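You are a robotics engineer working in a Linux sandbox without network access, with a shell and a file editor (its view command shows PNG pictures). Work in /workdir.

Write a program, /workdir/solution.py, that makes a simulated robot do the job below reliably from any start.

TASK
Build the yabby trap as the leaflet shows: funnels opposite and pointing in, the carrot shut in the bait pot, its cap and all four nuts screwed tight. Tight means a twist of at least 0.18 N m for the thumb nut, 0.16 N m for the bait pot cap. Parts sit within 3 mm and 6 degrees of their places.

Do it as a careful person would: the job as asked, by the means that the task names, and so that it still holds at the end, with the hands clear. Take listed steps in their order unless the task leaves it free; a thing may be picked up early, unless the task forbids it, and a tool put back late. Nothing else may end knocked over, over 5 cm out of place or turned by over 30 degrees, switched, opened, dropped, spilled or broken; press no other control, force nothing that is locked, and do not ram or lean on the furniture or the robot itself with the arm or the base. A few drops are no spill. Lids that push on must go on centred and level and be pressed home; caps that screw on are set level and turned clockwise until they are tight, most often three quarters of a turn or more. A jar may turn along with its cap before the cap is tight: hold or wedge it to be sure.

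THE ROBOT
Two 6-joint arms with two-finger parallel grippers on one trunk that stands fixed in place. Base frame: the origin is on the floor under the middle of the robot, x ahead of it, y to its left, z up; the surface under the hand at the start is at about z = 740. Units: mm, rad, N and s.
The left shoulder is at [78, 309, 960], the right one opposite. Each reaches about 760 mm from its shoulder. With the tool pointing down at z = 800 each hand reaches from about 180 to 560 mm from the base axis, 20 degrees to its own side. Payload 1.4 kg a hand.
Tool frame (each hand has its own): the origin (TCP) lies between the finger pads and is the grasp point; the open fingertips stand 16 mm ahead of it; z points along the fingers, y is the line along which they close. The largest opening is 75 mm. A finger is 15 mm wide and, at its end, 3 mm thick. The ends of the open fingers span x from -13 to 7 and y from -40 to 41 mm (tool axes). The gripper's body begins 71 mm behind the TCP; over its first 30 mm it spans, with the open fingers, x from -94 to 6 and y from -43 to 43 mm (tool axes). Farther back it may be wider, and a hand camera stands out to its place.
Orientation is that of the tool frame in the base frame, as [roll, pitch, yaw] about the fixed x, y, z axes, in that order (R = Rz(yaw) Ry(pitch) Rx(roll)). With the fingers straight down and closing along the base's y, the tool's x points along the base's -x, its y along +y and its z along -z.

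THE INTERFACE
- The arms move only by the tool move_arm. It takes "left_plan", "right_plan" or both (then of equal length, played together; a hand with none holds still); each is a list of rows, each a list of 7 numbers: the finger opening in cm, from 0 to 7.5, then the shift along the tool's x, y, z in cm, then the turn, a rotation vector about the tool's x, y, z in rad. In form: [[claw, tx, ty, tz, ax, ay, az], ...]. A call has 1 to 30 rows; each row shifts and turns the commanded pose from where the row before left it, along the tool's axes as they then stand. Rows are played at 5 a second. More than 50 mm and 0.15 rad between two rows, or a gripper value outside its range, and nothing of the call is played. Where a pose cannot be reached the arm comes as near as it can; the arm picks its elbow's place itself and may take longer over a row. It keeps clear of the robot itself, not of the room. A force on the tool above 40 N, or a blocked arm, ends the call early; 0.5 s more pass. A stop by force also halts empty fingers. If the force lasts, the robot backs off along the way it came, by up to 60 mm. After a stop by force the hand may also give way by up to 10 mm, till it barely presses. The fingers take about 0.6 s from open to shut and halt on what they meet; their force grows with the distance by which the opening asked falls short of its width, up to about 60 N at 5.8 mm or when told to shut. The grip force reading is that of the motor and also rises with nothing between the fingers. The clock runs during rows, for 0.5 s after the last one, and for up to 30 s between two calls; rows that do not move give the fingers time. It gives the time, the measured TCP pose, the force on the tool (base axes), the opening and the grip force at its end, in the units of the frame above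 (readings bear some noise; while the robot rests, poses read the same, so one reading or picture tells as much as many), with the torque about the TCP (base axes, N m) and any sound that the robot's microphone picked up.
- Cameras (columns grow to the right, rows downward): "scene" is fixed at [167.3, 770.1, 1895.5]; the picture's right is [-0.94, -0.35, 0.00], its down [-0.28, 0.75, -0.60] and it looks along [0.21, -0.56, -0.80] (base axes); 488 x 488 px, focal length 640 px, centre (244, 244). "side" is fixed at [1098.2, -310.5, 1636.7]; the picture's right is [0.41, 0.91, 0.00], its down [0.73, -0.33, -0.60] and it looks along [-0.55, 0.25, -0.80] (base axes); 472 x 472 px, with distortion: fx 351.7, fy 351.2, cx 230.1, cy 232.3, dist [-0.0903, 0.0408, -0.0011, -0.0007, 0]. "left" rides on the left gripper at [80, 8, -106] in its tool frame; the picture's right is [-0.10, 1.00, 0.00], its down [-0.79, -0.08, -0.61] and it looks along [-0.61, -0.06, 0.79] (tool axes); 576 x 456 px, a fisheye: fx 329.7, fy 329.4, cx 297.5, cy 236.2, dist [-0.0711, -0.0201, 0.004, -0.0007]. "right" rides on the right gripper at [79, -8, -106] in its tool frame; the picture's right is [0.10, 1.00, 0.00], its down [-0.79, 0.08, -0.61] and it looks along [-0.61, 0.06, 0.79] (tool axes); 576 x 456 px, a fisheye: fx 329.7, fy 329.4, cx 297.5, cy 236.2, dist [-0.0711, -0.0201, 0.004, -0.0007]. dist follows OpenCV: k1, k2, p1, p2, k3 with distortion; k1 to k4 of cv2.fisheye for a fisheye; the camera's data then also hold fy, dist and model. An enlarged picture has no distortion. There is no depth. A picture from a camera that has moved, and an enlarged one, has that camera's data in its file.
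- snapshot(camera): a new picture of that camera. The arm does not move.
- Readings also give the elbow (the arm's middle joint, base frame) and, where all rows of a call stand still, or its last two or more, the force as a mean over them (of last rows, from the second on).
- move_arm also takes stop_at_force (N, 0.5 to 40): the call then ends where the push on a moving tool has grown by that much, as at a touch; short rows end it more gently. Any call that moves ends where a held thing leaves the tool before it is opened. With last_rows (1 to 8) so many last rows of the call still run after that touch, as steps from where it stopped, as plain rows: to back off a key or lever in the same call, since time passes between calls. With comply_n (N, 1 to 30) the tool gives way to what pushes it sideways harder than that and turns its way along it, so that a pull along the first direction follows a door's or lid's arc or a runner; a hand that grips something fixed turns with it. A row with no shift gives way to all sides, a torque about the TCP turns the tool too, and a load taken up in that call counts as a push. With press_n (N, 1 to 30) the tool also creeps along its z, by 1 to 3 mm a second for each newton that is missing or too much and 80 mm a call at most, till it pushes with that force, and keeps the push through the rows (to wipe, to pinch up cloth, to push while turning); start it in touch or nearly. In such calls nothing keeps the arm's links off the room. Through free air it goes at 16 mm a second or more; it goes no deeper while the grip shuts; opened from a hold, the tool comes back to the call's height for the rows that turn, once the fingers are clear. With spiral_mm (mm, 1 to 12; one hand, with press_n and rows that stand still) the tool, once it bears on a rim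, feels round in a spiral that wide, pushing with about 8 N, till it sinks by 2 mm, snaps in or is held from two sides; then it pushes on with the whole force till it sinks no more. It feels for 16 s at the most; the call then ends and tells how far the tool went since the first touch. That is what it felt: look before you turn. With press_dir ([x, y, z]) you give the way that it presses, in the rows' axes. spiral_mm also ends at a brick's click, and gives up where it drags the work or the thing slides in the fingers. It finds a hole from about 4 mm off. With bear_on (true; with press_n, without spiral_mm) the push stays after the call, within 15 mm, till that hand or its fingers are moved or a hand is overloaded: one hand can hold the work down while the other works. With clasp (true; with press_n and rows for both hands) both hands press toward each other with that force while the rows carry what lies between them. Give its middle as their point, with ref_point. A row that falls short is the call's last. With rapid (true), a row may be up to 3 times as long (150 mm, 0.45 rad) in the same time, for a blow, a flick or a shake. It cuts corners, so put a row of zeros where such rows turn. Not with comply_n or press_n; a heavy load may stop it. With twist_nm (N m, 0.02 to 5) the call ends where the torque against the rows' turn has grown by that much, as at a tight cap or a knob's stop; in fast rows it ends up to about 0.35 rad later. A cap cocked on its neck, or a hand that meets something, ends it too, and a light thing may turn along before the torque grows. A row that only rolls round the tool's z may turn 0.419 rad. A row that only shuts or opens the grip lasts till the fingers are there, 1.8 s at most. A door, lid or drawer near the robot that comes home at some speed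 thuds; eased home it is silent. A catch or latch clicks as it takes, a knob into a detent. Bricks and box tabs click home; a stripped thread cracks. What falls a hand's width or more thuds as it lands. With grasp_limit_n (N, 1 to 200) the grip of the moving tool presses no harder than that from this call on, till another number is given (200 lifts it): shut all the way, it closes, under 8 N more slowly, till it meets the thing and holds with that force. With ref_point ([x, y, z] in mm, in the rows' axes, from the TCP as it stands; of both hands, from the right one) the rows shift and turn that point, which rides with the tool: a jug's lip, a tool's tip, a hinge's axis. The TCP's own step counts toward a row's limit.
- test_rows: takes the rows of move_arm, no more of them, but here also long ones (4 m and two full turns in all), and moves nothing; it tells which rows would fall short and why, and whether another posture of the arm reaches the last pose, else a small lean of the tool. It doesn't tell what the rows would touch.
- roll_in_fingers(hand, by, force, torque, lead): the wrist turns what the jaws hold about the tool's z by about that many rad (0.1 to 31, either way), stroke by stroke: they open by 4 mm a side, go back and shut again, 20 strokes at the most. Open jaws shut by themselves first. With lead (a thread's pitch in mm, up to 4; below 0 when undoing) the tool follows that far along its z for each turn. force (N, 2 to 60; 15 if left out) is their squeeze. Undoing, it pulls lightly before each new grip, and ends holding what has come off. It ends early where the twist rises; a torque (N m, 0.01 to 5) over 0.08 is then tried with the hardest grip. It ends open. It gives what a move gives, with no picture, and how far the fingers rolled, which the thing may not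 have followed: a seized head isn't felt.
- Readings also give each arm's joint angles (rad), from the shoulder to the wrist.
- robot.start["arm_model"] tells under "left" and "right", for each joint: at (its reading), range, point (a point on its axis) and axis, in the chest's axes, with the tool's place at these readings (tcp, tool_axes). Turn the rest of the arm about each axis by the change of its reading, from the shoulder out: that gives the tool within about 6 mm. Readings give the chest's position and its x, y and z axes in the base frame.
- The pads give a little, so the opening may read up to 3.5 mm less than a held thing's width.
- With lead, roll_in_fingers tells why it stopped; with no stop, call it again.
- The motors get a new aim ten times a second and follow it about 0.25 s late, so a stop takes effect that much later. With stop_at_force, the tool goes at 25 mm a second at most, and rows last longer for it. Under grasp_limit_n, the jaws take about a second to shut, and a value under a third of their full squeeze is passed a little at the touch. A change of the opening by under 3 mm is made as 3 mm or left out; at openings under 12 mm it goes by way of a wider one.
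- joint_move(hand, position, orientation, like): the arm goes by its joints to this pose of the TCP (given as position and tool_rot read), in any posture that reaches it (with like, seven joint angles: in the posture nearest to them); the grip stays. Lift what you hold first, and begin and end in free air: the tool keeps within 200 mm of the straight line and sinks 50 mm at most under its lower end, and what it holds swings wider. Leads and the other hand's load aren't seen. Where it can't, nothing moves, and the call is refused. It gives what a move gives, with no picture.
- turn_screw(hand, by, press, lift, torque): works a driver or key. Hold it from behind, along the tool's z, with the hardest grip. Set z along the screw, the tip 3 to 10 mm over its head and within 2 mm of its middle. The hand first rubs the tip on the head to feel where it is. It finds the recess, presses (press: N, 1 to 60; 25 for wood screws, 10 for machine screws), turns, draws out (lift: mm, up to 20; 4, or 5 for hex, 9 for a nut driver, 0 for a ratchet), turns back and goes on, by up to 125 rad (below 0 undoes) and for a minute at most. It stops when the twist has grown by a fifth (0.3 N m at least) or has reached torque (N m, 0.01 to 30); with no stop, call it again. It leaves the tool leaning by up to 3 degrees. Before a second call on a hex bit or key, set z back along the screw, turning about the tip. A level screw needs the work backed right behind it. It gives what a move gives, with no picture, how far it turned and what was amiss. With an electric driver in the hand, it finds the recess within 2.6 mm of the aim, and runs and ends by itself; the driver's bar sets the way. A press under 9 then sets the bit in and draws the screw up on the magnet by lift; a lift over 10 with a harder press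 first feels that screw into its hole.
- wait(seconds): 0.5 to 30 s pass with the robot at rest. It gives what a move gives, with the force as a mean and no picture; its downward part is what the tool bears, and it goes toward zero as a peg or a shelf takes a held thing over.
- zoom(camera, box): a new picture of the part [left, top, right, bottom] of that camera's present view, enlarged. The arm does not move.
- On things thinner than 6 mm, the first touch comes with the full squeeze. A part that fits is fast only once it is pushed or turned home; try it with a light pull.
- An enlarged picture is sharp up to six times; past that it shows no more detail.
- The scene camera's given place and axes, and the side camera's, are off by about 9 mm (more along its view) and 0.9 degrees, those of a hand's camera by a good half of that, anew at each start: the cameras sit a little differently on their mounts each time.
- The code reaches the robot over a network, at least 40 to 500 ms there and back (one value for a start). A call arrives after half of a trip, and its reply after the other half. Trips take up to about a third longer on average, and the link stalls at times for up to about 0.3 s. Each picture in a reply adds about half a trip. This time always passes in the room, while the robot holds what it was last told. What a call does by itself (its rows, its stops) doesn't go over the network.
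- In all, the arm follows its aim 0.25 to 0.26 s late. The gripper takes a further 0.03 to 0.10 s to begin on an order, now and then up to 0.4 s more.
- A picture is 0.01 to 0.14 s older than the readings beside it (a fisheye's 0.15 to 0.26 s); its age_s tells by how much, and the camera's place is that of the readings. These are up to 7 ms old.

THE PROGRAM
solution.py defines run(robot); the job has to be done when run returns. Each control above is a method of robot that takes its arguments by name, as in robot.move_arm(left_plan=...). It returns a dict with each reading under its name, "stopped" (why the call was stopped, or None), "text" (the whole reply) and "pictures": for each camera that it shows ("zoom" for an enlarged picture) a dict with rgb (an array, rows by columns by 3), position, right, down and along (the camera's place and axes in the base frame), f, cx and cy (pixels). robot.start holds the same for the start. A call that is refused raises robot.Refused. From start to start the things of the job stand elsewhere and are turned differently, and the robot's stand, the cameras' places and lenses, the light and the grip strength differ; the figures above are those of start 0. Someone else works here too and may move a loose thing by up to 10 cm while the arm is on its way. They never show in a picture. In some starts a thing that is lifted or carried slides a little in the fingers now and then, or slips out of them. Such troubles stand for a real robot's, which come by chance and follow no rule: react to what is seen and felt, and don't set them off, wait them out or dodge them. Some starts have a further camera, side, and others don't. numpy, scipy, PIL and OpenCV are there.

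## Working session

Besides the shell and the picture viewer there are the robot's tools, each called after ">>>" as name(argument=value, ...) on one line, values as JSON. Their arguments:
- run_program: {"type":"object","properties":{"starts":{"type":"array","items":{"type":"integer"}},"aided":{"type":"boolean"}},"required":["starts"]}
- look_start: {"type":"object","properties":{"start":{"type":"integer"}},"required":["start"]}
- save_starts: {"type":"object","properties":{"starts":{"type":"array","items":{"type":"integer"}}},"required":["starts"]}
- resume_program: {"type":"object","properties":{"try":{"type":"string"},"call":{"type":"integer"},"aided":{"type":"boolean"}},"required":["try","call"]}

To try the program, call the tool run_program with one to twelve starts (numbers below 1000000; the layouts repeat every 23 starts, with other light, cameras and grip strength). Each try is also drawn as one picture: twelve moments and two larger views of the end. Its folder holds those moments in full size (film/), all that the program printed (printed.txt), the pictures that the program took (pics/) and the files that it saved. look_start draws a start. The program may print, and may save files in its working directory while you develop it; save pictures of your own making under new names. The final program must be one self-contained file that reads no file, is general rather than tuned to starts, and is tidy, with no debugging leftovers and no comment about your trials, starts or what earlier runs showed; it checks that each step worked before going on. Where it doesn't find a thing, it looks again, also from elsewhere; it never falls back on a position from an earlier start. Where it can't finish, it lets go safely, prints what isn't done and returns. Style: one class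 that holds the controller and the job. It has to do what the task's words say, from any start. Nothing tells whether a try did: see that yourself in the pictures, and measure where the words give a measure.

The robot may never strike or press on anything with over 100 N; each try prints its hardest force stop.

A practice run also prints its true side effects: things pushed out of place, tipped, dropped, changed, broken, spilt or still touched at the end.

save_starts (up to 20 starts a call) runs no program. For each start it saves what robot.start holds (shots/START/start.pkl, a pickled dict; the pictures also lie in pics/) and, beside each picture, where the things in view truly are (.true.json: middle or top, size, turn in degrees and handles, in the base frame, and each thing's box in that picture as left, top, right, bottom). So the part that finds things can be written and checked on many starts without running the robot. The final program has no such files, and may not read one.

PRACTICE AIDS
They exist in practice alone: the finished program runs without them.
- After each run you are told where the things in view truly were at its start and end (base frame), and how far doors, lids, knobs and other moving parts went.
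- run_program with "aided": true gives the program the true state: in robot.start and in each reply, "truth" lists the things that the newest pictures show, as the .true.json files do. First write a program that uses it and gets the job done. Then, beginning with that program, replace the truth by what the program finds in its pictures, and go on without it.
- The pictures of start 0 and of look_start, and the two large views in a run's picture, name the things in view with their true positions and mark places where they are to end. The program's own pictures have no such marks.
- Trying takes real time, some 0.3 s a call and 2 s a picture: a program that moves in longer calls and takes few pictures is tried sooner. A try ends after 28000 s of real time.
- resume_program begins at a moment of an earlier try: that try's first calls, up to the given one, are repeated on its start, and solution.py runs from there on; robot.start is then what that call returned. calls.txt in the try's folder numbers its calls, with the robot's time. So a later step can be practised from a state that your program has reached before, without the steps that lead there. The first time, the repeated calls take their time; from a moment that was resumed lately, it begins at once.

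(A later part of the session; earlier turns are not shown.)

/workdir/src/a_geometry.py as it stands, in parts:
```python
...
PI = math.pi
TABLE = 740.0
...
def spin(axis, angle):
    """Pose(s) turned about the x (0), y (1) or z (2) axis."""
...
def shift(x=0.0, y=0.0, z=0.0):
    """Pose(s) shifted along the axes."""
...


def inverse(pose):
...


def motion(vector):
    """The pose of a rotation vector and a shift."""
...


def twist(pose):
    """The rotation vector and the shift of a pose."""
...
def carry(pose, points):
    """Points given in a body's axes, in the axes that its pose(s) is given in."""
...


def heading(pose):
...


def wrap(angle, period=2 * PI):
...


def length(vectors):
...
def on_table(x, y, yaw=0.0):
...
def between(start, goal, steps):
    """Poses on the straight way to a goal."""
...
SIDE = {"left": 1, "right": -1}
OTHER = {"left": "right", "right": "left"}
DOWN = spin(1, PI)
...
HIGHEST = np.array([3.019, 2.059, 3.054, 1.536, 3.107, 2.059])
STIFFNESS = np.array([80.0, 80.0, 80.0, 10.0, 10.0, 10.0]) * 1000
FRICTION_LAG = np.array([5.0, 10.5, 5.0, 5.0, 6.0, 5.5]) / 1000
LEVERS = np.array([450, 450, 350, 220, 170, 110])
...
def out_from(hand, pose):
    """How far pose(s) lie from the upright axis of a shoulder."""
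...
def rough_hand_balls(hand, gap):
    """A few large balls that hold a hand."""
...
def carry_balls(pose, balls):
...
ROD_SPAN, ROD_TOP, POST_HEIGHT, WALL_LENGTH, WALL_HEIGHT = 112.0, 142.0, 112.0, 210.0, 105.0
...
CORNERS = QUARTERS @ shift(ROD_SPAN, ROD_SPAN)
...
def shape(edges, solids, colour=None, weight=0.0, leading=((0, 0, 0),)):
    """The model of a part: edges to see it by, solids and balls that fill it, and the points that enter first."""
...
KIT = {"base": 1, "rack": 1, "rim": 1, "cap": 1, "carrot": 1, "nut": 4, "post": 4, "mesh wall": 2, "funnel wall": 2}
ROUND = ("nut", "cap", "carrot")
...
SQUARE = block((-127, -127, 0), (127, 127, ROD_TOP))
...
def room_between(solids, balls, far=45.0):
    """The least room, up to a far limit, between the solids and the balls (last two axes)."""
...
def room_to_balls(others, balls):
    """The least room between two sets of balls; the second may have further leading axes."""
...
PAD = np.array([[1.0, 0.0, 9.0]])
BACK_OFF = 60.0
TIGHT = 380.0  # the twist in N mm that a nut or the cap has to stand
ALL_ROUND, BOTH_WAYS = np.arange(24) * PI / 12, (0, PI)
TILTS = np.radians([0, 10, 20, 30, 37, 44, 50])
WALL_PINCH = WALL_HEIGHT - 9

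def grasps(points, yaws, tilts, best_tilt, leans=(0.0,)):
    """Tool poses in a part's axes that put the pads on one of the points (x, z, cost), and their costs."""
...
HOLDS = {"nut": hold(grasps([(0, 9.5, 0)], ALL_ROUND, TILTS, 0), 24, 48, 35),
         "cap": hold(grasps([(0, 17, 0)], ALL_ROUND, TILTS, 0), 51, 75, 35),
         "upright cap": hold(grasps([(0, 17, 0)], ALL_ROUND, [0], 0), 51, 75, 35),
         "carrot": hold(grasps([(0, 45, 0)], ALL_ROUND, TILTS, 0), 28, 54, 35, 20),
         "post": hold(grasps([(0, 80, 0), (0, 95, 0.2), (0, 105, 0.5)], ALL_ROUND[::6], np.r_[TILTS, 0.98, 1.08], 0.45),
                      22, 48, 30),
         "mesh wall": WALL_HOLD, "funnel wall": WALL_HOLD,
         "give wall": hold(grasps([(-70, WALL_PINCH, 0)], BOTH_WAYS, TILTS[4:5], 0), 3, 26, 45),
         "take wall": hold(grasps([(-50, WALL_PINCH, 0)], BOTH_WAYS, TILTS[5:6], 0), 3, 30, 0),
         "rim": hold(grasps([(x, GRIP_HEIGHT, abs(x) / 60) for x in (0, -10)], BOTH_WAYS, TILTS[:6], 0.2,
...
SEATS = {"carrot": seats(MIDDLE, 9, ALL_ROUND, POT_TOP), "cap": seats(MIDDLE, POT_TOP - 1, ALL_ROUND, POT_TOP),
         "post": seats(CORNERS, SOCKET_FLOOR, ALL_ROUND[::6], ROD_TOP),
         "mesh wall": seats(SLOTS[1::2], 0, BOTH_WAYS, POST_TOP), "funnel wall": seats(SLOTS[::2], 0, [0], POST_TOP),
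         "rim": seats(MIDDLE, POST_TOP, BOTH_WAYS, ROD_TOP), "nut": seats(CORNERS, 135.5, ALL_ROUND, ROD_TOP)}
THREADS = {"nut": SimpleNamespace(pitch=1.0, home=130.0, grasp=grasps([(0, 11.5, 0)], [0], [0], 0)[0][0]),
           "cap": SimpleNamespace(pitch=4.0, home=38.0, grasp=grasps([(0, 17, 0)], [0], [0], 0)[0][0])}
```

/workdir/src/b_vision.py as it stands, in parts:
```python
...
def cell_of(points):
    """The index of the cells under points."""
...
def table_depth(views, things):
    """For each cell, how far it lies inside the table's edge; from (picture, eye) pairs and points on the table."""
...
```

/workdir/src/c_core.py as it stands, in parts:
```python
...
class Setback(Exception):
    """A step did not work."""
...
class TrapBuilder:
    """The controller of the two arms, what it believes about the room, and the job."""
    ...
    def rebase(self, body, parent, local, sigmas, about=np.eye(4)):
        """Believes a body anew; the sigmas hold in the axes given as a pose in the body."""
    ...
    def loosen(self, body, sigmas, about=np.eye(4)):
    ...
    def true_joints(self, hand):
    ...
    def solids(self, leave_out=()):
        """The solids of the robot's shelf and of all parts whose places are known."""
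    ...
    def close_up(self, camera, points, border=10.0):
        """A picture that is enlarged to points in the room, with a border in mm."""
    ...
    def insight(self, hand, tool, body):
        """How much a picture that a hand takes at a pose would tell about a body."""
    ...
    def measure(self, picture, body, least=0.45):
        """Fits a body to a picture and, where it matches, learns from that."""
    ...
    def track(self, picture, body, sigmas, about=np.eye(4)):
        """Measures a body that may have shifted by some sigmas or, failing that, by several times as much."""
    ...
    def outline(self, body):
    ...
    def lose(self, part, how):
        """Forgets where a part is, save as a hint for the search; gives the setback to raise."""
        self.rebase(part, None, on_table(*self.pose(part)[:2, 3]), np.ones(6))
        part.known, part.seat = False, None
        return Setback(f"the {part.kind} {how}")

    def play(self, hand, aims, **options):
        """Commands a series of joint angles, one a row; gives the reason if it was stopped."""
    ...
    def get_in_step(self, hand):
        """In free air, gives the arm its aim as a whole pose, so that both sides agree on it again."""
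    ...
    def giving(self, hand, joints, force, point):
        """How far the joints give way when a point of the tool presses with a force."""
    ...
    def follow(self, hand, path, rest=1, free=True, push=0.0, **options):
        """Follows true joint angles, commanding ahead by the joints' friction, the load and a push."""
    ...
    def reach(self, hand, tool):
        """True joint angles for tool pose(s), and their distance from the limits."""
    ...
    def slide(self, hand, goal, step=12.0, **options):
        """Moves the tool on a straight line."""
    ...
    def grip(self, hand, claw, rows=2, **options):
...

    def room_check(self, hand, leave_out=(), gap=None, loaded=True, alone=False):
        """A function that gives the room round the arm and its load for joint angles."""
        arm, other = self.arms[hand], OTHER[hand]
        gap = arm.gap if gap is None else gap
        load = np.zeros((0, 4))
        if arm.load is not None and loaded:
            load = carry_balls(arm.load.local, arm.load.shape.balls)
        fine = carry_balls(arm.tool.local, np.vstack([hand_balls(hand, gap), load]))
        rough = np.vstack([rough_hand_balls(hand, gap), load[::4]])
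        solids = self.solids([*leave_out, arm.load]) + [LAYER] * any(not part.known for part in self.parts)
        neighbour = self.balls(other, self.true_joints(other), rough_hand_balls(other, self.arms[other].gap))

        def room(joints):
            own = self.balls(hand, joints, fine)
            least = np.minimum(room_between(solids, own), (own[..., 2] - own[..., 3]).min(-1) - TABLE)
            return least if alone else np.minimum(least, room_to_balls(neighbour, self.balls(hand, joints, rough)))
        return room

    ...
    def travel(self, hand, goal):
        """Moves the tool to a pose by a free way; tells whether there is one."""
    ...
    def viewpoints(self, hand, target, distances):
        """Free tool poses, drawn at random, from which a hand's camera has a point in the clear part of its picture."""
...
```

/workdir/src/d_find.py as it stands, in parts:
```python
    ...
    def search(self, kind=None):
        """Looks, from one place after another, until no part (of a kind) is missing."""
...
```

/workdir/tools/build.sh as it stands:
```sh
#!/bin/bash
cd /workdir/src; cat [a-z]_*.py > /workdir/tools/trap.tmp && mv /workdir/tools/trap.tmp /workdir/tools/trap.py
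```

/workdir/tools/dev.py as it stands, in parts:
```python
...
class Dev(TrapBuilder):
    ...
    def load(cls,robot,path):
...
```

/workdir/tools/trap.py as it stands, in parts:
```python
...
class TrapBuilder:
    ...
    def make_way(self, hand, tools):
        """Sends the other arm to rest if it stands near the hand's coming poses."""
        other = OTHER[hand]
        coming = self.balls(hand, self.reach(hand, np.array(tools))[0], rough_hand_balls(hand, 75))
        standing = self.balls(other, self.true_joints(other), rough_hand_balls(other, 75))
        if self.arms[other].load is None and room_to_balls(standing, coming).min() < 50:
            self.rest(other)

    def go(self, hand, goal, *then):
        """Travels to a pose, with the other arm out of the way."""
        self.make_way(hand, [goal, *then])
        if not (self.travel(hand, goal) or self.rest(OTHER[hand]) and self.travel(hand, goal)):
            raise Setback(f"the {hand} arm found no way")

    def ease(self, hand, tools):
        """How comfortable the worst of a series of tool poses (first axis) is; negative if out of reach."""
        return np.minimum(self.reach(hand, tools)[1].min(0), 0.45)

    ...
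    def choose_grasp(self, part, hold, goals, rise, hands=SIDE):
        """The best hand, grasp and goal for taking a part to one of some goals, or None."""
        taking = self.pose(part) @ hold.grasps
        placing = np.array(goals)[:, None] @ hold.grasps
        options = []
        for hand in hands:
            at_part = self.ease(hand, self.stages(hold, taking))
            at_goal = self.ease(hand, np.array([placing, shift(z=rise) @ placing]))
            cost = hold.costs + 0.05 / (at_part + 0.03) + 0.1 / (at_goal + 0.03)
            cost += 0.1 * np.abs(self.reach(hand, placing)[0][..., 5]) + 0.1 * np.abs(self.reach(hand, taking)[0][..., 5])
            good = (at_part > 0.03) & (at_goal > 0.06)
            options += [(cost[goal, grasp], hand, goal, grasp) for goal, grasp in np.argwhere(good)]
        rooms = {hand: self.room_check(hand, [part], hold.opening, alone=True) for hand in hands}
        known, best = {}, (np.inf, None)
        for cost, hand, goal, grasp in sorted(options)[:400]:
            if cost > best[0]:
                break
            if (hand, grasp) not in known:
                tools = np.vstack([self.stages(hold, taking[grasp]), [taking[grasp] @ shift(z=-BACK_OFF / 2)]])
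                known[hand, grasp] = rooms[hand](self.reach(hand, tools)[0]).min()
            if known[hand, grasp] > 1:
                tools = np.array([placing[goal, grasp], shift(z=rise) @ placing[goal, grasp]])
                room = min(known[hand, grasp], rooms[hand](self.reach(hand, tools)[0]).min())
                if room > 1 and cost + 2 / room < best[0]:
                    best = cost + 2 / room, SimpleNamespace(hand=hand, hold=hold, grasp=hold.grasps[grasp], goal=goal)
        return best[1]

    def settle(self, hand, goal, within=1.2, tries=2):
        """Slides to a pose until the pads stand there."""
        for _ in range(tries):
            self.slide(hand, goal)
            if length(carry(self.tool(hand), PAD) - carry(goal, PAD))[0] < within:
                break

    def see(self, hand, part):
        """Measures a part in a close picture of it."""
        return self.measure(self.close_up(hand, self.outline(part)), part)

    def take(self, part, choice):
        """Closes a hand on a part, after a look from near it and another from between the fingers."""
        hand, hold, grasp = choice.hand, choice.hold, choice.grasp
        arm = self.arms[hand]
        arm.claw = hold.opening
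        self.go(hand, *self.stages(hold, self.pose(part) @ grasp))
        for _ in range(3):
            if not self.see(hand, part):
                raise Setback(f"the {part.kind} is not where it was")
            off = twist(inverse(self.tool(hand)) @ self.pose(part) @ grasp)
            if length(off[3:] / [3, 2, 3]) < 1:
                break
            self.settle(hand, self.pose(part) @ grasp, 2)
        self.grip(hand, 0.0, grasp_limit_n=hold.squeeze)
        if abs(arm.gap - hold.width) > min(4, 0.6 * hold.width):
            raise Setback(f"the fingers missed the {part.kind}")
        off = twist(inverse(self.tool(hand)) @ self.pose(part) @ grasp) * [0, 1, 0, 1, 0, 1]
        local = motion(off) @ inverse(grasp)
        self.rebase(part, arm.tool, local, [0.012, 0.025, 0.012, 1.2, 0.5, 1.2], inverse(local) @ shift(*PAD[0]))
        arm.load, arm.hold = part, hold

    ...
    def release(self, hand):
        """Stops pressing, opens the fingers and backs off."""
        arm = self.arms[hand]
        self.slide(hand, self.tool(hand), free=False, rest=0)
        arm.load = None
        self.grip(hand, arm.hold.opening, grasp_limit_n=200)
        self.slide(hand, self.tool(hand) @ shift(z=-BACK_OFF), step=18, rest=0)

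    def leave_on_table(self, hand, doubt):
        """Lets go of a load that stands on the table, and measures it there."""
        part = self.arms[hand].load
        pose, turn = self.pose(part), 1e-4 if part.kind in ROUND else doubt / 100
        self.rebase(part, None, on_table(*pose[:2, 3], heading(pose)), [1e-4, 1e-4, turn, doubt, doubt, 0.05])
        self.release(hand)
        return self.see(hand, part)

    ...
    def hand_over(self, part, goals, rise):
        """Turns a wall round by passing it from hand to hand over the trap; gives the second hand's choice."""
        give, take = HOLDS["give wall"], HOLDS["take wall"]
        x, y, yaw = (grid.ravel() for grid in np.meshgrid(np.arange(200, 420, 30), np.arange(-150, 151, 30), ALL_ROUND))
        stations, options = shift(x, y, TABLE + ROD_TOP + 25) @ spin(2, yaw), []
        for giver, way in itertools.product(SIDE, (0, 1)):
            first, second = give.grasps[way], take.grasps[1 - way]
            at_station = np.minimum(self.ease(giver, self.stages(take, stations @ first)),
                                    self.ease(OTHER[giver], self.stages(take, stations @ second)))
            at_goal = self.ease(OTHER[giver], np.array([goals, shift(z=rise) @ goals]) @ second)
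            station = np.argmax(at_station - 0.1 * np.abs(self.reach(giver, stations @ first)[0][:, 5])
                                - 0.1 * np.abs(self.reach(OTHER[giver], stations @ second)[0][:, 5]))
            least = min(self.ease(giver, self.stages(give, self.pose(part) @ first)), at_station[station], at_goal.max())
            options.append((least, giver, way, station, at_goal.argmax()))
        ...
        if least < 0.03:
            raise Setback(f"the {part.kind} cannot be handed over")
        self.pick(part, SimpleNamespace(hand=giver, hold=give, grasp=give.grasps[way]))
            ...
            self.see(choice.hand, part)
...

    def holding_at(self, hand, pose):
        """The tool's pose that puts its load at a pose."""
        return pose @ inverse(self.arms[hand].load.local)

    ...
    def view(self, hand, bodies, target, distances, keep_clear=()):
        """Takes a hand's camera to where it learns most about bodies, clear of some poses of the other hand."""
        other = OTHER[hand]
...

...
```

```bash
cd /workdir; cp src/e_handle.py v/e_handle_old.py
cat > src/e_handle.py <<'EOF'

    # -------------------------------------------------------------- taking and leaving parts

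    def rest(self, hand):
        return self.travel(hand, shift(255, 390 * SIDE[hand], 1010) @ spin(1, -0.15) @ DOWN)

    def make_way(self, hand, tools):
        """Sends the other arm to rest if it stands near the hand's coming poses."""
        other = OTHER[hand]
        coming = self.balls(hand, self.reach(hand, np.array(tools))[0], rough_hand_balls(hand, 75))
        standing = self.balls(other, self.true_joints(other), rough_hand_balls(other, 75))
        if self.arms[other].load is None and room_to_balls(standing, coming).min() < 50:
            self.rest(other)

    def go(self, hand, goal, *then):
        """Travels to a pose, with the other arm out of the way."""
        self.make_way(hand, [goal, *then])
        if not (self.travel(hand, goal) or self.rest(OTHER[hand]) and self.travel(hand, goal)):
            raise Setback(f"the {hand} arm found no way")

    def ease(self, hand, tools):
        """How comfortable the worst of a series of tool poses (first axis) is; negative if out of reach."""
        return np.minimum(self.reach(hand, tools)[1].min(0), 0.45)

    @staticmethod
    def stages(hold, tool):
        """The tool's poses for taking a part: near it, nearer, on it and lifted."""
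        return np.array([tool @ shift(z=-BACK_OFF), tool @ shift(z=-BACK_OFF / 2), tool, shift(z=hold.lift) @ tool])

    def choose_grasp(self, part, hold, goals, rise, costs=0.0, hands=SIDE):
        """The best hand, grasp and goal for taking a part to one of some goals, or None."""
        taking = self.stages(hold, self.pose(part) @ hold.grasps)
        placing = np.array([goals, shift(z=rise) @ goals])[:, :, None] @ hold.grasps
        choices = []
        for hand in hands:
            (at_part, part_ease), (at_goal, goal_ease) = self.reach(hand, taking), self.reach(hand, placing)
            part_ease, goal_ease = part_ease.min(0).clip(0, 0.45), goal_ease.min(0).clip(0, 0.45)
            cost = (hold.costs + np.reshape(costs, (-1, 1)) + 0.05 / (part_ease + 0.03) + 0.1 / (goal_ease + 0.03)
                    + 0.1 * np.abs(at_part[2, :, 5]) + 0.1 * np.abs(at_goal[0, :, :, 5]))
            good = (part_ease > 0.02) & (goal_ease > 0.06) & (cost.argsort(0).argsort(0) < 4)
            room, found = self.room_check(hand, [part], hold.opening, grasping=True), 0
            for goal, grasp in np.argwhere(good)[np.argsort(cost[good])]:
                rooms = room(np.vstack([at_part[:, grasp], at_goal[:, goal, grasp]]))
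                if rooms.min() > 1:
                    choices.append(SimpleNamespace(hand=hand, hold=hold, grasp=hold.grasps[grasp], goal=goals[goal],
                                                   cost=cost[goal, grasp] + 3 / rooms[:4].min() + 3 / rooms[4:].min()))
                    found += 1
                if found == 24:
                    break
        return min(choices, default=None, key=lambda choice: choice.cost)

    def settle(self, hand, goal, within=1.2, tries=2):
        """Slides to a pose until the pads stand there."""
        for _ in range(tries):
            self.slide(hand, goal)
            if length(carry(self.tool(hand), PAD) - carry(goal, PAD))[0] < within:
                break

    def see(self, hand, part):
        """Measures a part in a close picture of it."""
        return self.measure(self.close_up(hand, self.outline(part)), part)

    def view(self, hand, bodies, target, distances, keep_clear=()):
        """Takes a hand's camera to where it learns most about bodies, clear of some poses of the other hand."""
        other = OTHER[hand]
        tools, joints = self.viewpoints(hand, target, distances)
        for tool in keep_clear:
            coming = self.balls(other, self.reach(other, tool)[0], rough_hand_balls(other, 40))
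            good = room_to_balls(coming, self.balls(hand, joints, rough_hand_balls(hand, 75))) > 25
            tools, joints = tools[good], joints[good]
        few = self.random.permutation(len(tools))[:45]
        merit = [sum(self.insight(hand, tools[k], body) for body in bodies)
                 - length((joints[k] - self.true_joints(hand)) * LEVERS) / 400 for k in few]
        self.arms[hand].claw = 75.0
        return any(self.travel(hand, tools[k]) for k in few[np.argsort(merit)[::-1][:4]])

    def take(self, part, choice):
        """Closes a hand on a part, after a look from near it and another from between the fingers."""
        hand, hold, grasp = choice.hand, choice.hold, choice.grasp
        arm = self.arms[hand]
        arm.claw, arm.hold = hold.opening, hold
        self.go(hand, *self.stages(hold, self.pose(part) @ grasp))
        for _ in range(3):
            if not self.see(hand, part):
                raise self.lose(part, "is not where it was")
            off = twist(inverse(self.tool(hand)) @ self.pose(part) @ grasp)
            if length(off[3:] / [3, 2, 3]) < 1:
                break
            self.settle(hand, self.pose(part) @ grasp, 2)
        self.grip(hand, 0.0, grasp_limit_n=hold.squeeze)
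        if abs(arm.gap - hold.width) > min(4, 0.6 * hold.width):
            raise self.lose(part, "was missed by the fingers")
        off = twist(inverse(self.tool(hand)) @ self.pose(part) @ grasp) * [0, 1, 0, 1, 0, 1]
        local = motion(off) @ inverse(grasp)
        self.rebase(part, arm.tool, local, [0.012, 0.025, 0.012, 1.2, 0.5, 1.2], inverse(local) @ shift(*PAD[0]))
        arm.load = part

    def pick(self, part, choice):
        self.take(part, choice)
        self.slide(choice.hand, shift(z=choice.hold.lift) @ self.tool(choice.hand))

    def holder(self, part):
        return next((hand for hand, arm in self.arms.items() if arm.load is part), None)

    def holding_at(self, hand, pose):
        """The tool's pose that puts its load at a pose."""
        return pose @ inverse(self.arms[hand].load.local)

    def release(self, hand):
        """Stops pressing, opens the fingers and backs off."""
        arm = self.arms[hand]
        self.slide(hand, self.tool(hand), free=False, rest=0)
        arm.load = None
        self.grip(hand, arm.hold.opening, grasp_limit_n=200)
        self.slide(hand, self.tool(hand) @ shift(z=-BACK_OFF), step=18, rest=0)

    def leave_on_table(self, hand, doubt):
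        """Lets go of a load that stands on the table, and measures it there."""
        part = self.arms[hand].load
        pose, turn = self.pose(part), 1e-4 if part.kind in ROUND else doubt / 100
        self.rebase(part, None, on_table(*pose[:2, 3], heading(pose)), [1e-4, 1e-4, turn, doubt, doubt, 0.05])
        self.release(hand)
        if not self.see(hand, part):
            raise self.lose(part, "is not where it was left")

    def put_down(self, hand, spot):
        """Sets the load gently on a spot of the table."""
        part = self.arms[hand].load
        self.go(hand, self.holding_at(hand, shift(z=self.arms[hand].hold.lift) @ spot), self.holding_at(hand, spot))
        self.track(self.picture(hand), part, SLIDE, inverse(part.local) @ shift(*PAD[0]))
        self.slide(hand, self.holding_at(hand, shift(z=4) @ spot), step=8)
        path = self.reach(hand, self.holding_at(hand, shift(z=[2, 0]) @ spot))[0]
        self.follow(hand, path, free=False, push=self.giving(hand, path, (0, 0, -1 - part.shape.weight), PAD[0]))
        self.leave_on_table(hand, 3)

    def free_spots(self, part, keep_clear):
        """Good spots for a part on the table, off the poses that the base or the rim will pass, and their costs."""
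        pose, balls = self.pose(part), part.shape.balls[::len(part.shape.balls) // 120 + 1]
        site = keep_clear[-1] if self.base.parent is None and not self.at_site else self.pose(self.base)
        x, y = (grid.ravel() for grid in np.meshgrid(np.arange(0, 700, 20), np.arange(-660, 661, 20)))
        spots = on_table(x, y, heading(pose))
        spots = spots[self.table_depth[cell_of(carry(spots, balls[:, :3]))].min(1) > (0 if part.kind == "rim" else 45)]
        out = np.array([out_from(hand, spots) for hand in SIDE if out_from(hand, site) < UPRIGHT_REACH + 40]).min(0)
        balls = carry_balls(spots, balls)
        room = room_between(self.solids([part]) + [(way @ SQUARE[0], SQUARE[1]) for way in keep_clear], balls, 90.0)
        costs = (length(spots[:, :2, 3] - pose[:2, 3]) / 300 + np.maximum(np.abs(out - 310) - 70, 0) / 80
                 + ((90 - room) / 45) ** 2)
        best = [k for k in np.argsort(costs) if room[k] > (20 if part.kind == "rim" else 40)][:60:3]
        return spots[best], costs[best]

    def set_aside(self, part, keep_clear):
        """Moves a part to a free spot within easy reach; tells whether there is a way to do so."""
        spots, costs = self.free_spots(part, keep_clear)
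        yaws = np.arange(-2, 3) * (0.15 if part.kind == "rim" else 0.4)
        goals = (spots[:, None] @ spin(2, yaws)).reshape(-1, 4, 4)
        hold = HOLDS[part.kind]
        choice = self.choose_grasp(part, hold, goals, hold.lift, np.repeat(costs, len(yaws))) if len(goals) else None
        if choice is not None:
            self.pick(part, choice)
            self.put_down(choice.hand, choice.goal)
        return choice is not None

    def plan_haul(self, part, goals, costs):
        """The best way for the base or the rim to one of some goals, and the parts that have to go first."""
        others = [other for other in self.parts if other is not part and other.parent in (None, self.rack)]
        balls = [carry_balls(self.pose(other), other.shape.balls[other.shape.balls[:, 2] < 25]) for other in others]
        start, best = self.pose(part), (np.inf, None, None)
        for k, bend in itertools.product(np.argsort(costs), (0.0, 0.25, 0.45)):
            if costs[k] > best[0]:
                break
            way = goals[k][:2, 3] - start[:2, 3]
            corner = shift(*way * [bend, -bend]) @ between(start, goals[k], 2)[0]
            poses = np.vstack([[start], between(start, corner, 10), between(corner, goals[k], 10)])
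            cost, blockers = costs[k] + bend, []
            for other, filling in zip(others, balls):
                room = room_between([SQUARE], carry_balls(inverse(poses), filling), 60.0)
                touched = room.min() < min(12, room[0] - 2) or room[-1] < 12
                if other.kind in HOLDS and other.parent is None and other is not self.base:
                    blocks = touched or other.kind != "rim" and room[-1] < 55
                    blockers += [other] * bool(blocks)
                    cost += blocks * (3 if other.kind == "rim" else 0.5)
                else:
                    cost += np.inf if touched else 3 / max(room[4:].min(), 3)
            if cost < best[0]:
                best = cost, poses, blockers
        if best[1] is None:
            raise Setback(f"there is no way to draw the {part.kind} nearer")
        return best[1:]

    def haul(self, part, hold, goals, costs):
        """Clears a way and draws the base or the rim over the table to one of some goals."""
        poses, blockers = self.plan_haul(part, goals, costs)
        for _ in range(len(self.parts)):
            if not blockers or not any(self.set_aside(blocker, poses) for blocker in blockers):
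                break
            poses, blockers = self.plan_haul(part, goals, costs)
        choice = self.choose_grasp(part, hold, poses[-1:], 0)
        if blockers or choice is None:
            raise Setback(f"the {part.kind} cannot be drawn nearer")
        hand, friction = choice.hand, 2.0
        self.make_way(hand, poses @ choice.grasp)
        self.take(part, choice)
        for goal in self.holding_at(hand, np.vstack([poses[2::2], poses[-1:], poses[-1:]])):
            goal[2, 3] = self.tool(hand)[2, 3] + np.clip(goal[2, 3] - self.tool(hand)[2, 3], -3, 3)
            way = (goal - self.tool(hand))[:3, 3] * [1, 1, 0]
            if length(way) > 5:
                path = self.reach(hand, between(self.tool(hand), goal, 4))[0]
                way /= length(way)
                if self.follow(hand, path, rest=0, free=False, push=self.giving(hand, path, friction * way, PAD[0])):
                    break
                friction = np.clip(friction + 0.12 * (goal - self.tool(hand))[:3, 3] @ way, 0, 14)
        self.leave_on_table(hand, 8)

    def hand_over(self, part, goals, rise):
        """Turns a wall round by passing it from hand to hand over the trap; gives the second hand's choice."""
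        give, take = HOLDS["give wall"], HOLDS["take wall"]
        x, y, yaw = (grid.ravel() for grid in np.meshgrid(np.arange(200, 420, 30), np.arange(-150, 151, 30), ALL_ROUND))
        stations, options = shift(x, y, TABLE + ROD_TOP + 25) @ spin(2, yaw), []
        for giver, way in itertools.product(SIDE, (0, 1)):
            first, second = give.grasps[way], take.grasps[1 - way]
            at_station = np.minimum(self.ease(giver, self.stages(take, stations @ first)),
                                    self.ease(OTHER[giver], self.stages(take, stations @ second)))
            at_goal = self.ease(OTHER[giver], np.array([goals, shift(z=rise) @ goals]) @ second)
            station = np.argmax(at_station - 0.1 * np.abs(self.reach(giver, stations @ first)[0][:, 5])
                                - 0.1 * np.abs(self.reach(OTHER[giver], stations @ second)[0][:, 5]))
            least = min(self.ease(giver, self.stages(give, self.pose(part) @ first)), at_station[station], at_goal.max())
            options.append((least, giver, way, station, at_goal.argmax()))
        least, giver, way, station, goal = max(options)
        if least < 0.03:
            raise Setback(f"the {part.kind} cannot be handed over")
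        self.pick(part, SimpleNamespace(hand=giver, hold=give, grasp=give.grasps[way]))
        self.go(giver, self.holding_at(giver, stations[station]))
        choice = SimpleNamespace(hand=OTHER[giver], hold=take, grasp=take.grasps[1 - way], goal=goals[goal])
        if self.view(choice.hand, [part], self.outline(part).mean(0), (200, 300)):
            self.track(self.picture(choice.hand), part, SLIDE, inverse(part.local) @ shift(*PAD[0]))
        self.take(part, choice)
        self.release(giver)
        return choice
EOF
cat > src/f_fit.py <<'EOF'

    # -------------------------------------------------------------- fitting parts

    def misses(self, part, goal):
        """How far the leading points of a part are from their places at a goal."""
        return carry(self.pose(part), part.shape.leading) - carry(goal, part.shape.leading)

    def seat_at(self, part, height):
        """The pose of a part over its seat, at a height above the table."""
        return self.pose(self.base) @ shift(z=height - part.seat[2, 3]) @ part.seat

    def light_push(self, hand, point):
        """The force that lets a point of the tool sink clearly when nothing bears it."""
        turning = self.giving(hand, self.arms[hand].joints, (0, 0, 1), point)
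        return np.clip(11 / (turning ** 2 @ STIFFNESS), 2, 5)

    def wiggle(self, hand, goal, radius, swing=0.0, harder=0.0):
        """Circles the load about a pose while pressing it straight down; gives its misses."""
        part, time = self.arms[hand].load, np.linspace(0, 1, 29)[1:] if radius else np.ones(1)
        size = np.minimum(1, np.minimum(4 * time, 3 * (1 - time)))
        across, along = size * np.cos(6 * PI * time), size * np.sin(6 * PI * time)
        sunk = min(self.misses(part, goal)[:, 2].mean(), 0)
        poses = shift(radius * across, radius * along, sunk) @ goal @ spin(2, swing * size * np.sin(10 * PI * time))
        path, point = self.reach(hand, self.holding_at(hand, poses))[0], part.local[:3, 3]
        forces = (self.light_push(hand, point) + harder) * np.c_[-along / 4, across / 4, -np.ones(len(time))]
        self.follow(hand, path, free=False, push=self.giving(hand, path, forces, point))
        return self.misses(part, goal)

    def aim_at(self, hand, goal, cameras):
        """Measures the load and what is built round its goal; tells whether the load was seen."""
        part = self.arms[hand].load
        leading = carry(goal, part.shape.leading)
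        around = leading[:, None] + np.array(list(itertools.product((-20, 20), repeat=3)))
        guides = [post for post in self.parts if post.kind == "post" and post.done and "wall" in part.kind
                  and length(leading[:, :2] - self.pose(post)[:2, 3]).min() < 20]
        seen = False
        for camera in cameras:
            picture = self.picture(camera)
            self.track(picture, self.base, NUDGE)
            if seen:
                self.measure(picture, part)
            else:
                seen = self.track(picture, part, SLIDE, inverse(part.local) @ shift(*PAD[0]))
            for points in around:
                picture = self.close_up(camera, points)
                for body in (self.base, *guides):
                    self.measure(picture, body)
                seen = self.measure(picture, part) or seen
        return seen

    def lower(self, hand, goal):
        """Lets a load that has found its way sink to its goal, in short steps so that it cannot bind hard."""
        part = self.arms[hand].load
        for _ in range(10):
            above = self.misses(part, goal)[:, 2].mean()
            step = shift(z=max(above - 25, 0)) @ goal
            path = self.reach(hand, self.holding_at(hand, between(shift(z=above) @ goal, step, 3)))[0]
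            self.follow(hand, path, free=False, push=self.giving(hand, path, (0, 0, -1.5), part.local[:3, 3]))
            if above < 25:
                break
            if self.misses(part, step)[:, 2].mean() > 5:
                self.wiggle(hand, step, 1.5)

    def insert(self, hand):
        """Feels the load into its seat on the base."""
        part, cameras = self.arms[hand].load, [hand]
        contact, home = SEATS[part.kind].contact, part.seat[2, 3]
        span, entered = length(part.shape.leading).max(), -min(4.5, 0.6 * (contact - home))
        above, *below = self.holding_at(hand, np.array([self.seat_at(part, z) for z in (contact + 25, contact, home)]))
        self.go(hand, above, *below)
        if span and self.view(OTHER[hand], (part, self.base), self.seat_at(part, contact)[:3, 3], (200, 450), below):
            cameras.insert(0, OTHER[hand])
        self.aim_at(hand, self.seat_at(part, contact + 12), cameras[:1])
        for _ in range(4):
            self.settle(hand, self.holding_at(hand, self.seat_at(part, contact + 11)), 3)
            self.aim_at(hand, self.seat_at(part, contact), cameras)
            goal = self.seat_at(part, contact)
            self.slide(hand, self.holding_at(hand, shift(z=-2) @ goal), step=4, free=False)
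            if part.kind == "cap":
                self.wiggle(hand, goal, 1.5)
                return
            for radius in (0, 2, 3.5, 5):
                miss = self.wiggle(hand, goal, radius, 0.7 * radius / span if span else 0)
                if miss[:, 2].max() < entered:
                    break
            if len(cameras) > 1:
                self.aim_at(hand, goal, cameras[:1])
                miss = self.misses(part, self.seat_at(part, contact))
            if miss[:, 2].max() < entered and length(miss[:, :2]).max() < 6:
                break
            self.slide(hand, shift(z=12 - miss[:, 2].min()) @ self.tool(hand), step=8, rest=0, free=False)
        else:
            raise Setback(f"the {part.kind} did not go in")
        self.grip(hand, 0.0, grasp_limit_n=14)
        self.lower(hand, self.seat_at(part, home))
        for radius in (0, 1.5, 3):
            miss = self.wiggle(hand, self.seat_at(part, home), radius, 0 if span else 0.02 * radius, 2.0)
            if miss[:, 2].max() < 2.5:
                return

    def leave_in_seat(self, hand):
        """Believes the load to sit in its seat; the cap stays in the fingers to be turned."""
        part = self.arms[hand].load
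        turn = 0.03 if part.kind == "post" else 0.004
        self.rebase(part, self.base, part.seat, [0.004, 0.004, turn, 0.5, 0.5, 3])
        self.loosen(self.base, NUDGE)
        if part.kind == "cap":
            self.arms[hand].load = None
        else:
            self.release(hand)

    def turn(self, hand, axis, grasp, yaws, sink=0.0, step=0.12, **options):
        """Turns the tool about an upright axis from one yaw to another while it sinks."""
        parts = np.linspace(0, 1, int(abs(yaws[1] - yaws[0]) / step) + 2)[1:]
        poses = axis @ shift(z=-sink * parts) @ spin(2, yaws[0] + (yaws[1] - yaws[0]) * parts) @ grasp
        return self.follow(hand, self.reach(hand, poses)[0], free=False, **options)

    def sweep(self, hand, axis, grasp):
        """The first and last yaw of the longest clockwise turn that a hand can make about an upright axis."""
        yaws = np.arange(PI, -3 * PI, -0.05)
        good = np.r_[False, self.reach(hand, axis @ spin(2, yaws) @ grasp)[1] > 0.12, False]
        runs = np.flatnonzero(np.diff(good)).reshape(-1, 2) - [0, 1]
        return max(yaws[runs], default=np.zeros(2), key=lambda ends: ends[0] - ends[1])

    def stands_twist(self, hand):
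        """Twists the gripped part clockwise by the wrist's spring; tells whether it stays put under that."""
        arm = self.arms[hand]
        self.grip(hand, 0.0, grasp_limit_n=200)
        for _ in range(12):
            aim, before = arm.aim.copy(), arm.joints[5]
            aim[5] = before - SIDE[hand] * (TIGHT / STIFFNESS[5] + FRICTION_LAG[5])
            if abs(aim[5]) > HIGHEST[5]:
                break
            self.play(hand, [aim] * 2)
            if abs(arm.joints[5] - before) < 0.008:
                return True
        return False

    def screw(self, part, hand=None):
        """Turns a part on its thread, stroke by stroke, until it is tight; the hand that is named has it gripped."""
        thread, hold = THREADS[part.kind], HOLDS[part.kind]
        grasp, gripped = thread.grasp, hand is not None
        sweeps = {side: self.sweep(side, self.pose(part), grasp) for side in SIDE}
        hand = hand or max(SIDE, key=lambda side: np.ptp(sweeps[side]) - out_from(side, self.pose(part)) / 300)
        arm, (first, last) = self.arms[hand], sweeps[hand]
        if first - last < 1:
            raise Setback(f"the {part.kind} is out of reach for turning")
        if not gripped:
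            arm.claw, arm.hold = hold.opening, hold
            self.go(hand, self.pose(part) @ shift(z=22) @ spin(2, first) @ grasp, self.pose(part) @ spin(2, last) @ grasp)
        for _ in range(24):
            if not gripped:
                self.get_in_step(hand)
                picture = self.picture(hand)
                self.track(picture, self.base, NUDGE)
                if not self.measure(picture, part):
                    raise self.lose(part, "is not on its thread")
                self.settle(hand, self.pose(part) @ spin(2, first) @ grasp, 2.5)
            self.grip(hand, 0.0, grasp_limit_n=25)
            if abs(arm.gap - hold.width) > 4:
                raise Setback(f"the fingers missed the {part.kind}")
            held, wrist = inverse(self.pose(part)) @ self.tool(hand), arm.joints[5]
            yaw = first + wrap(heading(held @ DOWN) - first)
            off = carry(inverse(grasp) @ spin(2, -yaw) @ held, PAD)[0] - PAD[0]
            stopped = self.turn(hand, self.pose(part), grasp @ shift(off[0], 0, off[2]), (yaw, last),
                                thread.pitch * (yaw - last) / 2 / PI + 1.5, twist_nm=0.2)
            tight = stopped and self.stands_twist(hand)
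            part.local = part.local @ shift(z=-thread.pitch * abs(arm.joints[5] - wrist) / 2 / PI)
            self.loosen(part, [0, 0, 0, 0, 0, 0.3 * thread.pitch])
            if tight:
                self.release(hand)
                return
            yaw = last + wrap(heading(inverse(self.pose(part)) @ self.tool(hand) @ DOWN) - last - 2) + 2
            self.grip(hand, hold.opening)
            self.turn(hand, self.pose(part) @ shift(z=3), grasp, (yaw, first), step=0.25, rapid=True)
            gripped = False
        raise Setback(f"the {part.kind} does not get tight")

    def height_over_seat(self, part):
        """Measures how far the worst of a part's leading points stands over its place; None if it is not seen."""
        home = self.seat_at(part, THREADS[part.kind].home if part.kind in THREADS else part.seat[2, 3])
        middle = self.outline(part).mean(0)
        hands = sorted(SIDE, key=lambda hand: length(self.tool(hand)[:3, 3] - middle), reverse="wall" in part.kind)
        for attempt, hand in enumerate(hands * 2):
            if attempt < 2 or self.view(hand, (part, self.base), middle, (170, 350)):
                picture = self.picture(hand)
                if self.track(picture, self.base, NUDGE) and self.measure(picture, part):
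                    return (inverse(self.pose(self.base)) @ self.pose(part))[2, 3] - (home[2, 3] - self.pose(self.base)[2, 3])
        return None
EOF
cat > src/g_job.py <<'EOF'

    # -------------------------------------------------------------- the steps of the leaflet

    def site_costs(self, sites, spare):
        """How badly poses of the base suit the work; infinite where less than some mm are to spare."""
        corners = sites[:, None] @ CORNERS
        out = np.array([out_from(hand, corners) for hand in SIDE])
        slack = np.minimum(UPRIGHT_REACH - out, out - 120).max(0).min(1)
        slack = np.minimum(slack, corners[..., 0, 3].min(1) - 178)
        overhang = -self.table_depth[cell_of(corners[..., :3, 3])].min(1).clip(None, -5)
        turned = np.abs(np.arctan2(sites[:, 1, 0], sites[:, 0, 0]))
        costs = 6 / (slack.clip(0, 30) + 2) + overhang / 25 + 2 * turned
        return np.where((slack >= spare) & (overhang < 70 - spare), costs, np.inf)

    def place_base(self):
        """Draws the base to where every thread can be turned by an upright hand."""
        x, y, yaw = (grid.ravel() for grid in np.meshgrid(np.arange(300, 400, 6), np.arange(-300, 301, 8),
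                                                          np.radians(np.arange(-20, 21, 5))))
        sites = on_table(x, y, yaw)
        for _ in range(3):
            if np.isfinite(self.site_costs(self.pose(self.base)[None], 0)[0]):
                self.at_site = True
                return
            costs = self.site_costs(sites, 9) + length(sites[:, :2, 3] - self.pose(self.base)[:2, 3]) / 300
            costs += 0.004 * np.abs(y)
            self.haul(self.base, HOLDS["base"], sites[np.isfinite(costs)], costs[np.isfinite(costs)])
        raise Setback("the base does not stay where it is needed")

    def draw_rim_nearer(self, rim):
        pose = self.pose(rim)
        x, y = (grid.ravel() for grid in np.meshgrid(np.arange(-260, -39, 20), np.arange(-100, 101, 20)))
        goals = shift(x, y) @ pose
        out = np.min([out_from(hand, goals) for hand in SIDE], 0)
        costs = np.hypot(x, 2 * y) / 200 + np.maximum(out - 560, 0) / 25
        costs += np.maximum(-self.table_depth[cell_of((goals[:, None] @ CORNERS)[..., :3, 3])].min(1), 0) / 10
        self.haul(rim, HOLDS["wire"], goals, costs)

    def fetch(self, kind):
        """Picks a part of a kind and gives it a free seat, such that the others can follow."""
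        seating, base = SEATS[kind], self.pose(self.base)
        parts = [part for part in self.parts if part.kind == kind]
        places = [place for place in seating.places
                  if not any(part.done and length(part.seat[:3, 3] - place[0, :3, 3]) < 20 for part in parts)]
        parts = [part for part in parts if not part.done]
        hold = HOLDS["upright cap" if kind == "cap" else kind]
        for _ in range(3):
            choices = [[self.choose_grasp(part, hold, base @ place, seating.rise) for place in places] for part in parts]
            costs = np.array([[choice.cost if choice else 99 for choice in row] for row in choices])
            row, column = min(zip(*linear_sum_assignment(costs)), key=lambda pair: costs[pair])
            part, choice = parts[row], choices[row][column]
            if choice is not None:
                self.pick(part, choice)
                break
            if "wall" in kind:
                choice = self.hand_over(part, base @ places[column], seating.rise)
                break
            if kind == "rim":
                self.draw_rim_nearer(part)
            elif not self.set_aside(part, base[None]):
                raise Setback(f"the {kind} is out of reach")
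        else:
            raise Setback(f"the {kind} cannot be brought to its seat")
        part.seat = inverse(base) @ choice.goal
        if kind == "cap":
            grasp = THREADS[kind].grasp
            part.seat = part.seat @ spin(2, self.sweep(choice.hand, choice.goal, grasp)[0]) @ grasp @ inverse(choice.grasp)
        return part

    def mount(self, kind):
        """Brings one more part of a kind home, or goes on with one that is under way."""
        under_way = [part for part in self.parts if part.kind == kind and part.seat is not None and not part.done]
        part = under_way[0] if under_way else self.fetch(kind)
        hand = self.holder(part)
        if hand:
            self.insert(hand)
            self.leave_in_seat(hand)
        if kind in THREADS:
            self.screw(part, hand if kind == "cap" else None)
        if kind != "carrot":
            height = self.height_over_seat(part)
            if height is None:
                raise self.lose(part, "is not seen in its seat")
            if height > 3.5:
                raise Setback(f"the {kind} stands {height:.0f} mm too high")
        part.done = True

    def recover(self):
        """After a setback, frees the hands and looks for what is lost."""
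        for hand, arm in self.arms.items():
            if arm.load is None:
                if arm.claw == 0:
                    self.grip(hand, arm.hold.opening, grasp_limit_n=200)
                away = self.tool(hand) @ shift(z=-BACK_OFF)
                if self.room_check(hand)(self.true_joints(hand)) < 20 and self.reach(hand, away)[1] > 0:
                    self.slide(hand, away)
            elif arm.load.seat is not None and length(self.misses(arm.load, self.seat_at(arm.load, 0))[:, :2]).max() < 40:
                clear = self.seat_at(arm.load, SEATS[arm.load.kind].contact + 25)
                self.grip(hand, 0.0, grasp_limit_n=arm.hold.squeeze)
                self.slide(hand, shift(z=max(-self.misses(arm.load, clear)[:, 2].mean(), 0)) @ self.tool(hand))
        self.search()

    def persist(self, step, *arguments):
        """Takes a step, and takes it again after setbacks."""
        for attempt in range(6):
            try:
                if attempt:
                    self.recover()
                return step(*arguments)
            except Setback as setback:
                last = setback
                print(f"Setback: {setback}.")
        raise last

    def give_up(self):
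        """Leaves what the hands hold on the table."""
        for hand, arm in self.arms.items():
            if arm.load is not None:
                spots = self.free_spots(arm.load, self.pose(self.base)[None])[0]
                self.put_down(hand, spots[np.argmax(self.reach(hand, self.holding_at(hand, spots))[1])])

    def build(self):
        try:
            self.persist(self.survey)
            self.persist(self.place_base)
            for kind in SEATS:
                for _ in range(KIT[kind]):
                    self.persist(self.mount, kind)
            print("The trap is built.")
        except Setback as setback:
            left = [part.kind for part in self.parts if part.kind in SEATS and not part.done]
            print(f"Stopped because {setback}. Not done: {', '.join(left)}.")
            self.give_up()
        for hand in SIDE:
            self.rest(hand)


def run(robot):
    TrapBuilder(robot).build()
EOF
python3 - <<'EOF'
import re
p='/workdir/src/a_geometry.py'; s=open(p).read()
s=s.replace('''BACK_OFF = 60.0
''','''BACK_OFF = 60.0
UPRIGHT_REACH = 430.0
SLIDE = (0.01, 0.03, 0.01, 1.0, 0.1, 2.0)  # sigmas of a part's creep in the fingers
NUDGE = (0, 0, 0.002, 0.5, 0.5, 0)  # sigmas of the base's creep on the table
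''')
open(p,'w').write(s)
p='/workdir/src/c_core.py'; s=open(p).read()
s=s.replace('''    def room_check(self, hand, leave_out=(), gap=None, loaded=True, alone=False):
        """A function that gives the room round the arm and its load for joint angles."""''','''    def room_check(self, hand, leave_out=(), gap=None, grasping=False):
        """A function that gives the room round the arm and its load for joint angles.

        For grasping, the other arm will be out of the way and the table may come near.
        """''')
s=s.replace("if arm.load is not None and loaded:","if arm.load is not None:")
s=s.replace('''            least = np.minimum(room_between(solids, own), (own[..., 2] - own[..., 3]).min(-1) - TABLE)
            return least if alone else np.minimum(least, room_to_balls(neighbour, self.balls(hand, joints, rough)))
''','''            height = (own[..., 2] - own[..., 3]).min(-1) - TABLE
            if grasping:
                return np.minimum(room_between(solids, own), 8 * height)
            return np.min([room_between(solids, own), height, room_to_balls(neighbour, self.balls(hand, joints, rough))], 0)
''')
s=s.replace('''        self.rebase(part, None, on_table(*self.pose(part)[:2, 3]), np.ones(6))
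        part.known, part.seat = False, None
''','''        if part.parent is self.rack:
            self.loosen(part, [0.015, 0.002, 0.006, 2, 2, 0.7])
        else:
            self.rebase(part, None, on_table(*self.pose(part)[:2, 3]), np.ones(6))
            part.known, part.seat = False, None
''')
open(p,'w').write(s)
EOF
tools/build.sh; python3 -c "
import sys; sys.path.insert(0,'tools'); import trap; print('ok')"; python3 -c "
import json; d=json.load(open('/workdir/shots/0/pics/000_scene.true.json')); print(d.keys()); [print(t) for t in d['things'][:8]]"
```

```text
ok
dict_keys(['time_s', 'things'])
{'name': 'yabby trap base', 'centre': [588.0, -44.0, 811.0], 'size': [254.0, 254.0, 142.0], 'yaw': -91.0, 'tilt': 0, 'foot_top_z': [740.0, 882.0], 'box': [117, 137, 265, 286]}
{'name': 'corner post', 'centre': [363.0, 331.0, 796.0], 'size': [22.0, 22.0, 112.0], 'yaw': -104.0, 'tilt': 0, 'foot_top_z': [740.0, 852.0]}
{'name': 'mesh wall', 'centre': [550.0, 136.0, 800.0], 'size': [210.0, 4.0, 105.0], 'yaw': 4.0, 'tilt': 2, 'foot_top_z': [748.0, 853.0], 'box': [124, 253, 227, 304]}
{'name': 'corner post', 'centre': [613.0, 405.0, 796.0], 'size': [22.0, 22.0, 112.0], 'yaw': -123.0, 'tilt': 0, 'foot_top_z': [740.0, 852.0], 'box': [72, 365, 101, 406]}
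{'name': 'mesh wall', 'centre': [546.0, 190.0, 800.0], 'size': [210.0, 4.0, 105.0], 'yaw': 4.0, 'tilt': 2, 'foot_top_z': [748.0, 853.0], 'box': [114, 275, 218, 318]}
{'name': 'corner post', 'centre': [481.0, 392.0, 796.0], 'size': [22.0, 22.0, 112.0], 'yaw': -119.0, 'tilt': 0, 'foot_top_z': [740.0, 852.0], 'box': [144, 386, 168, 422]}
{'name': 'funnel wall', 'centre': [541.0, 253.0, 800.0], 'size': [210.0, 22.0, 105.0], 'yaw': 4.0, 'tilt': 2, 'foot_top_z': [747.0, 853.0], 'box': [103, 297, 191, 343]}
{'name': 'corner post', 'centre': [535.0, 365.0, 796.0], 'size': [22.0, 22.0, 112.0], 'yaw': -114.0, 'tilt': 0, 'foot_top_z': [740.0, 852.0], 'box': [122, 359, 145, 400]}
```

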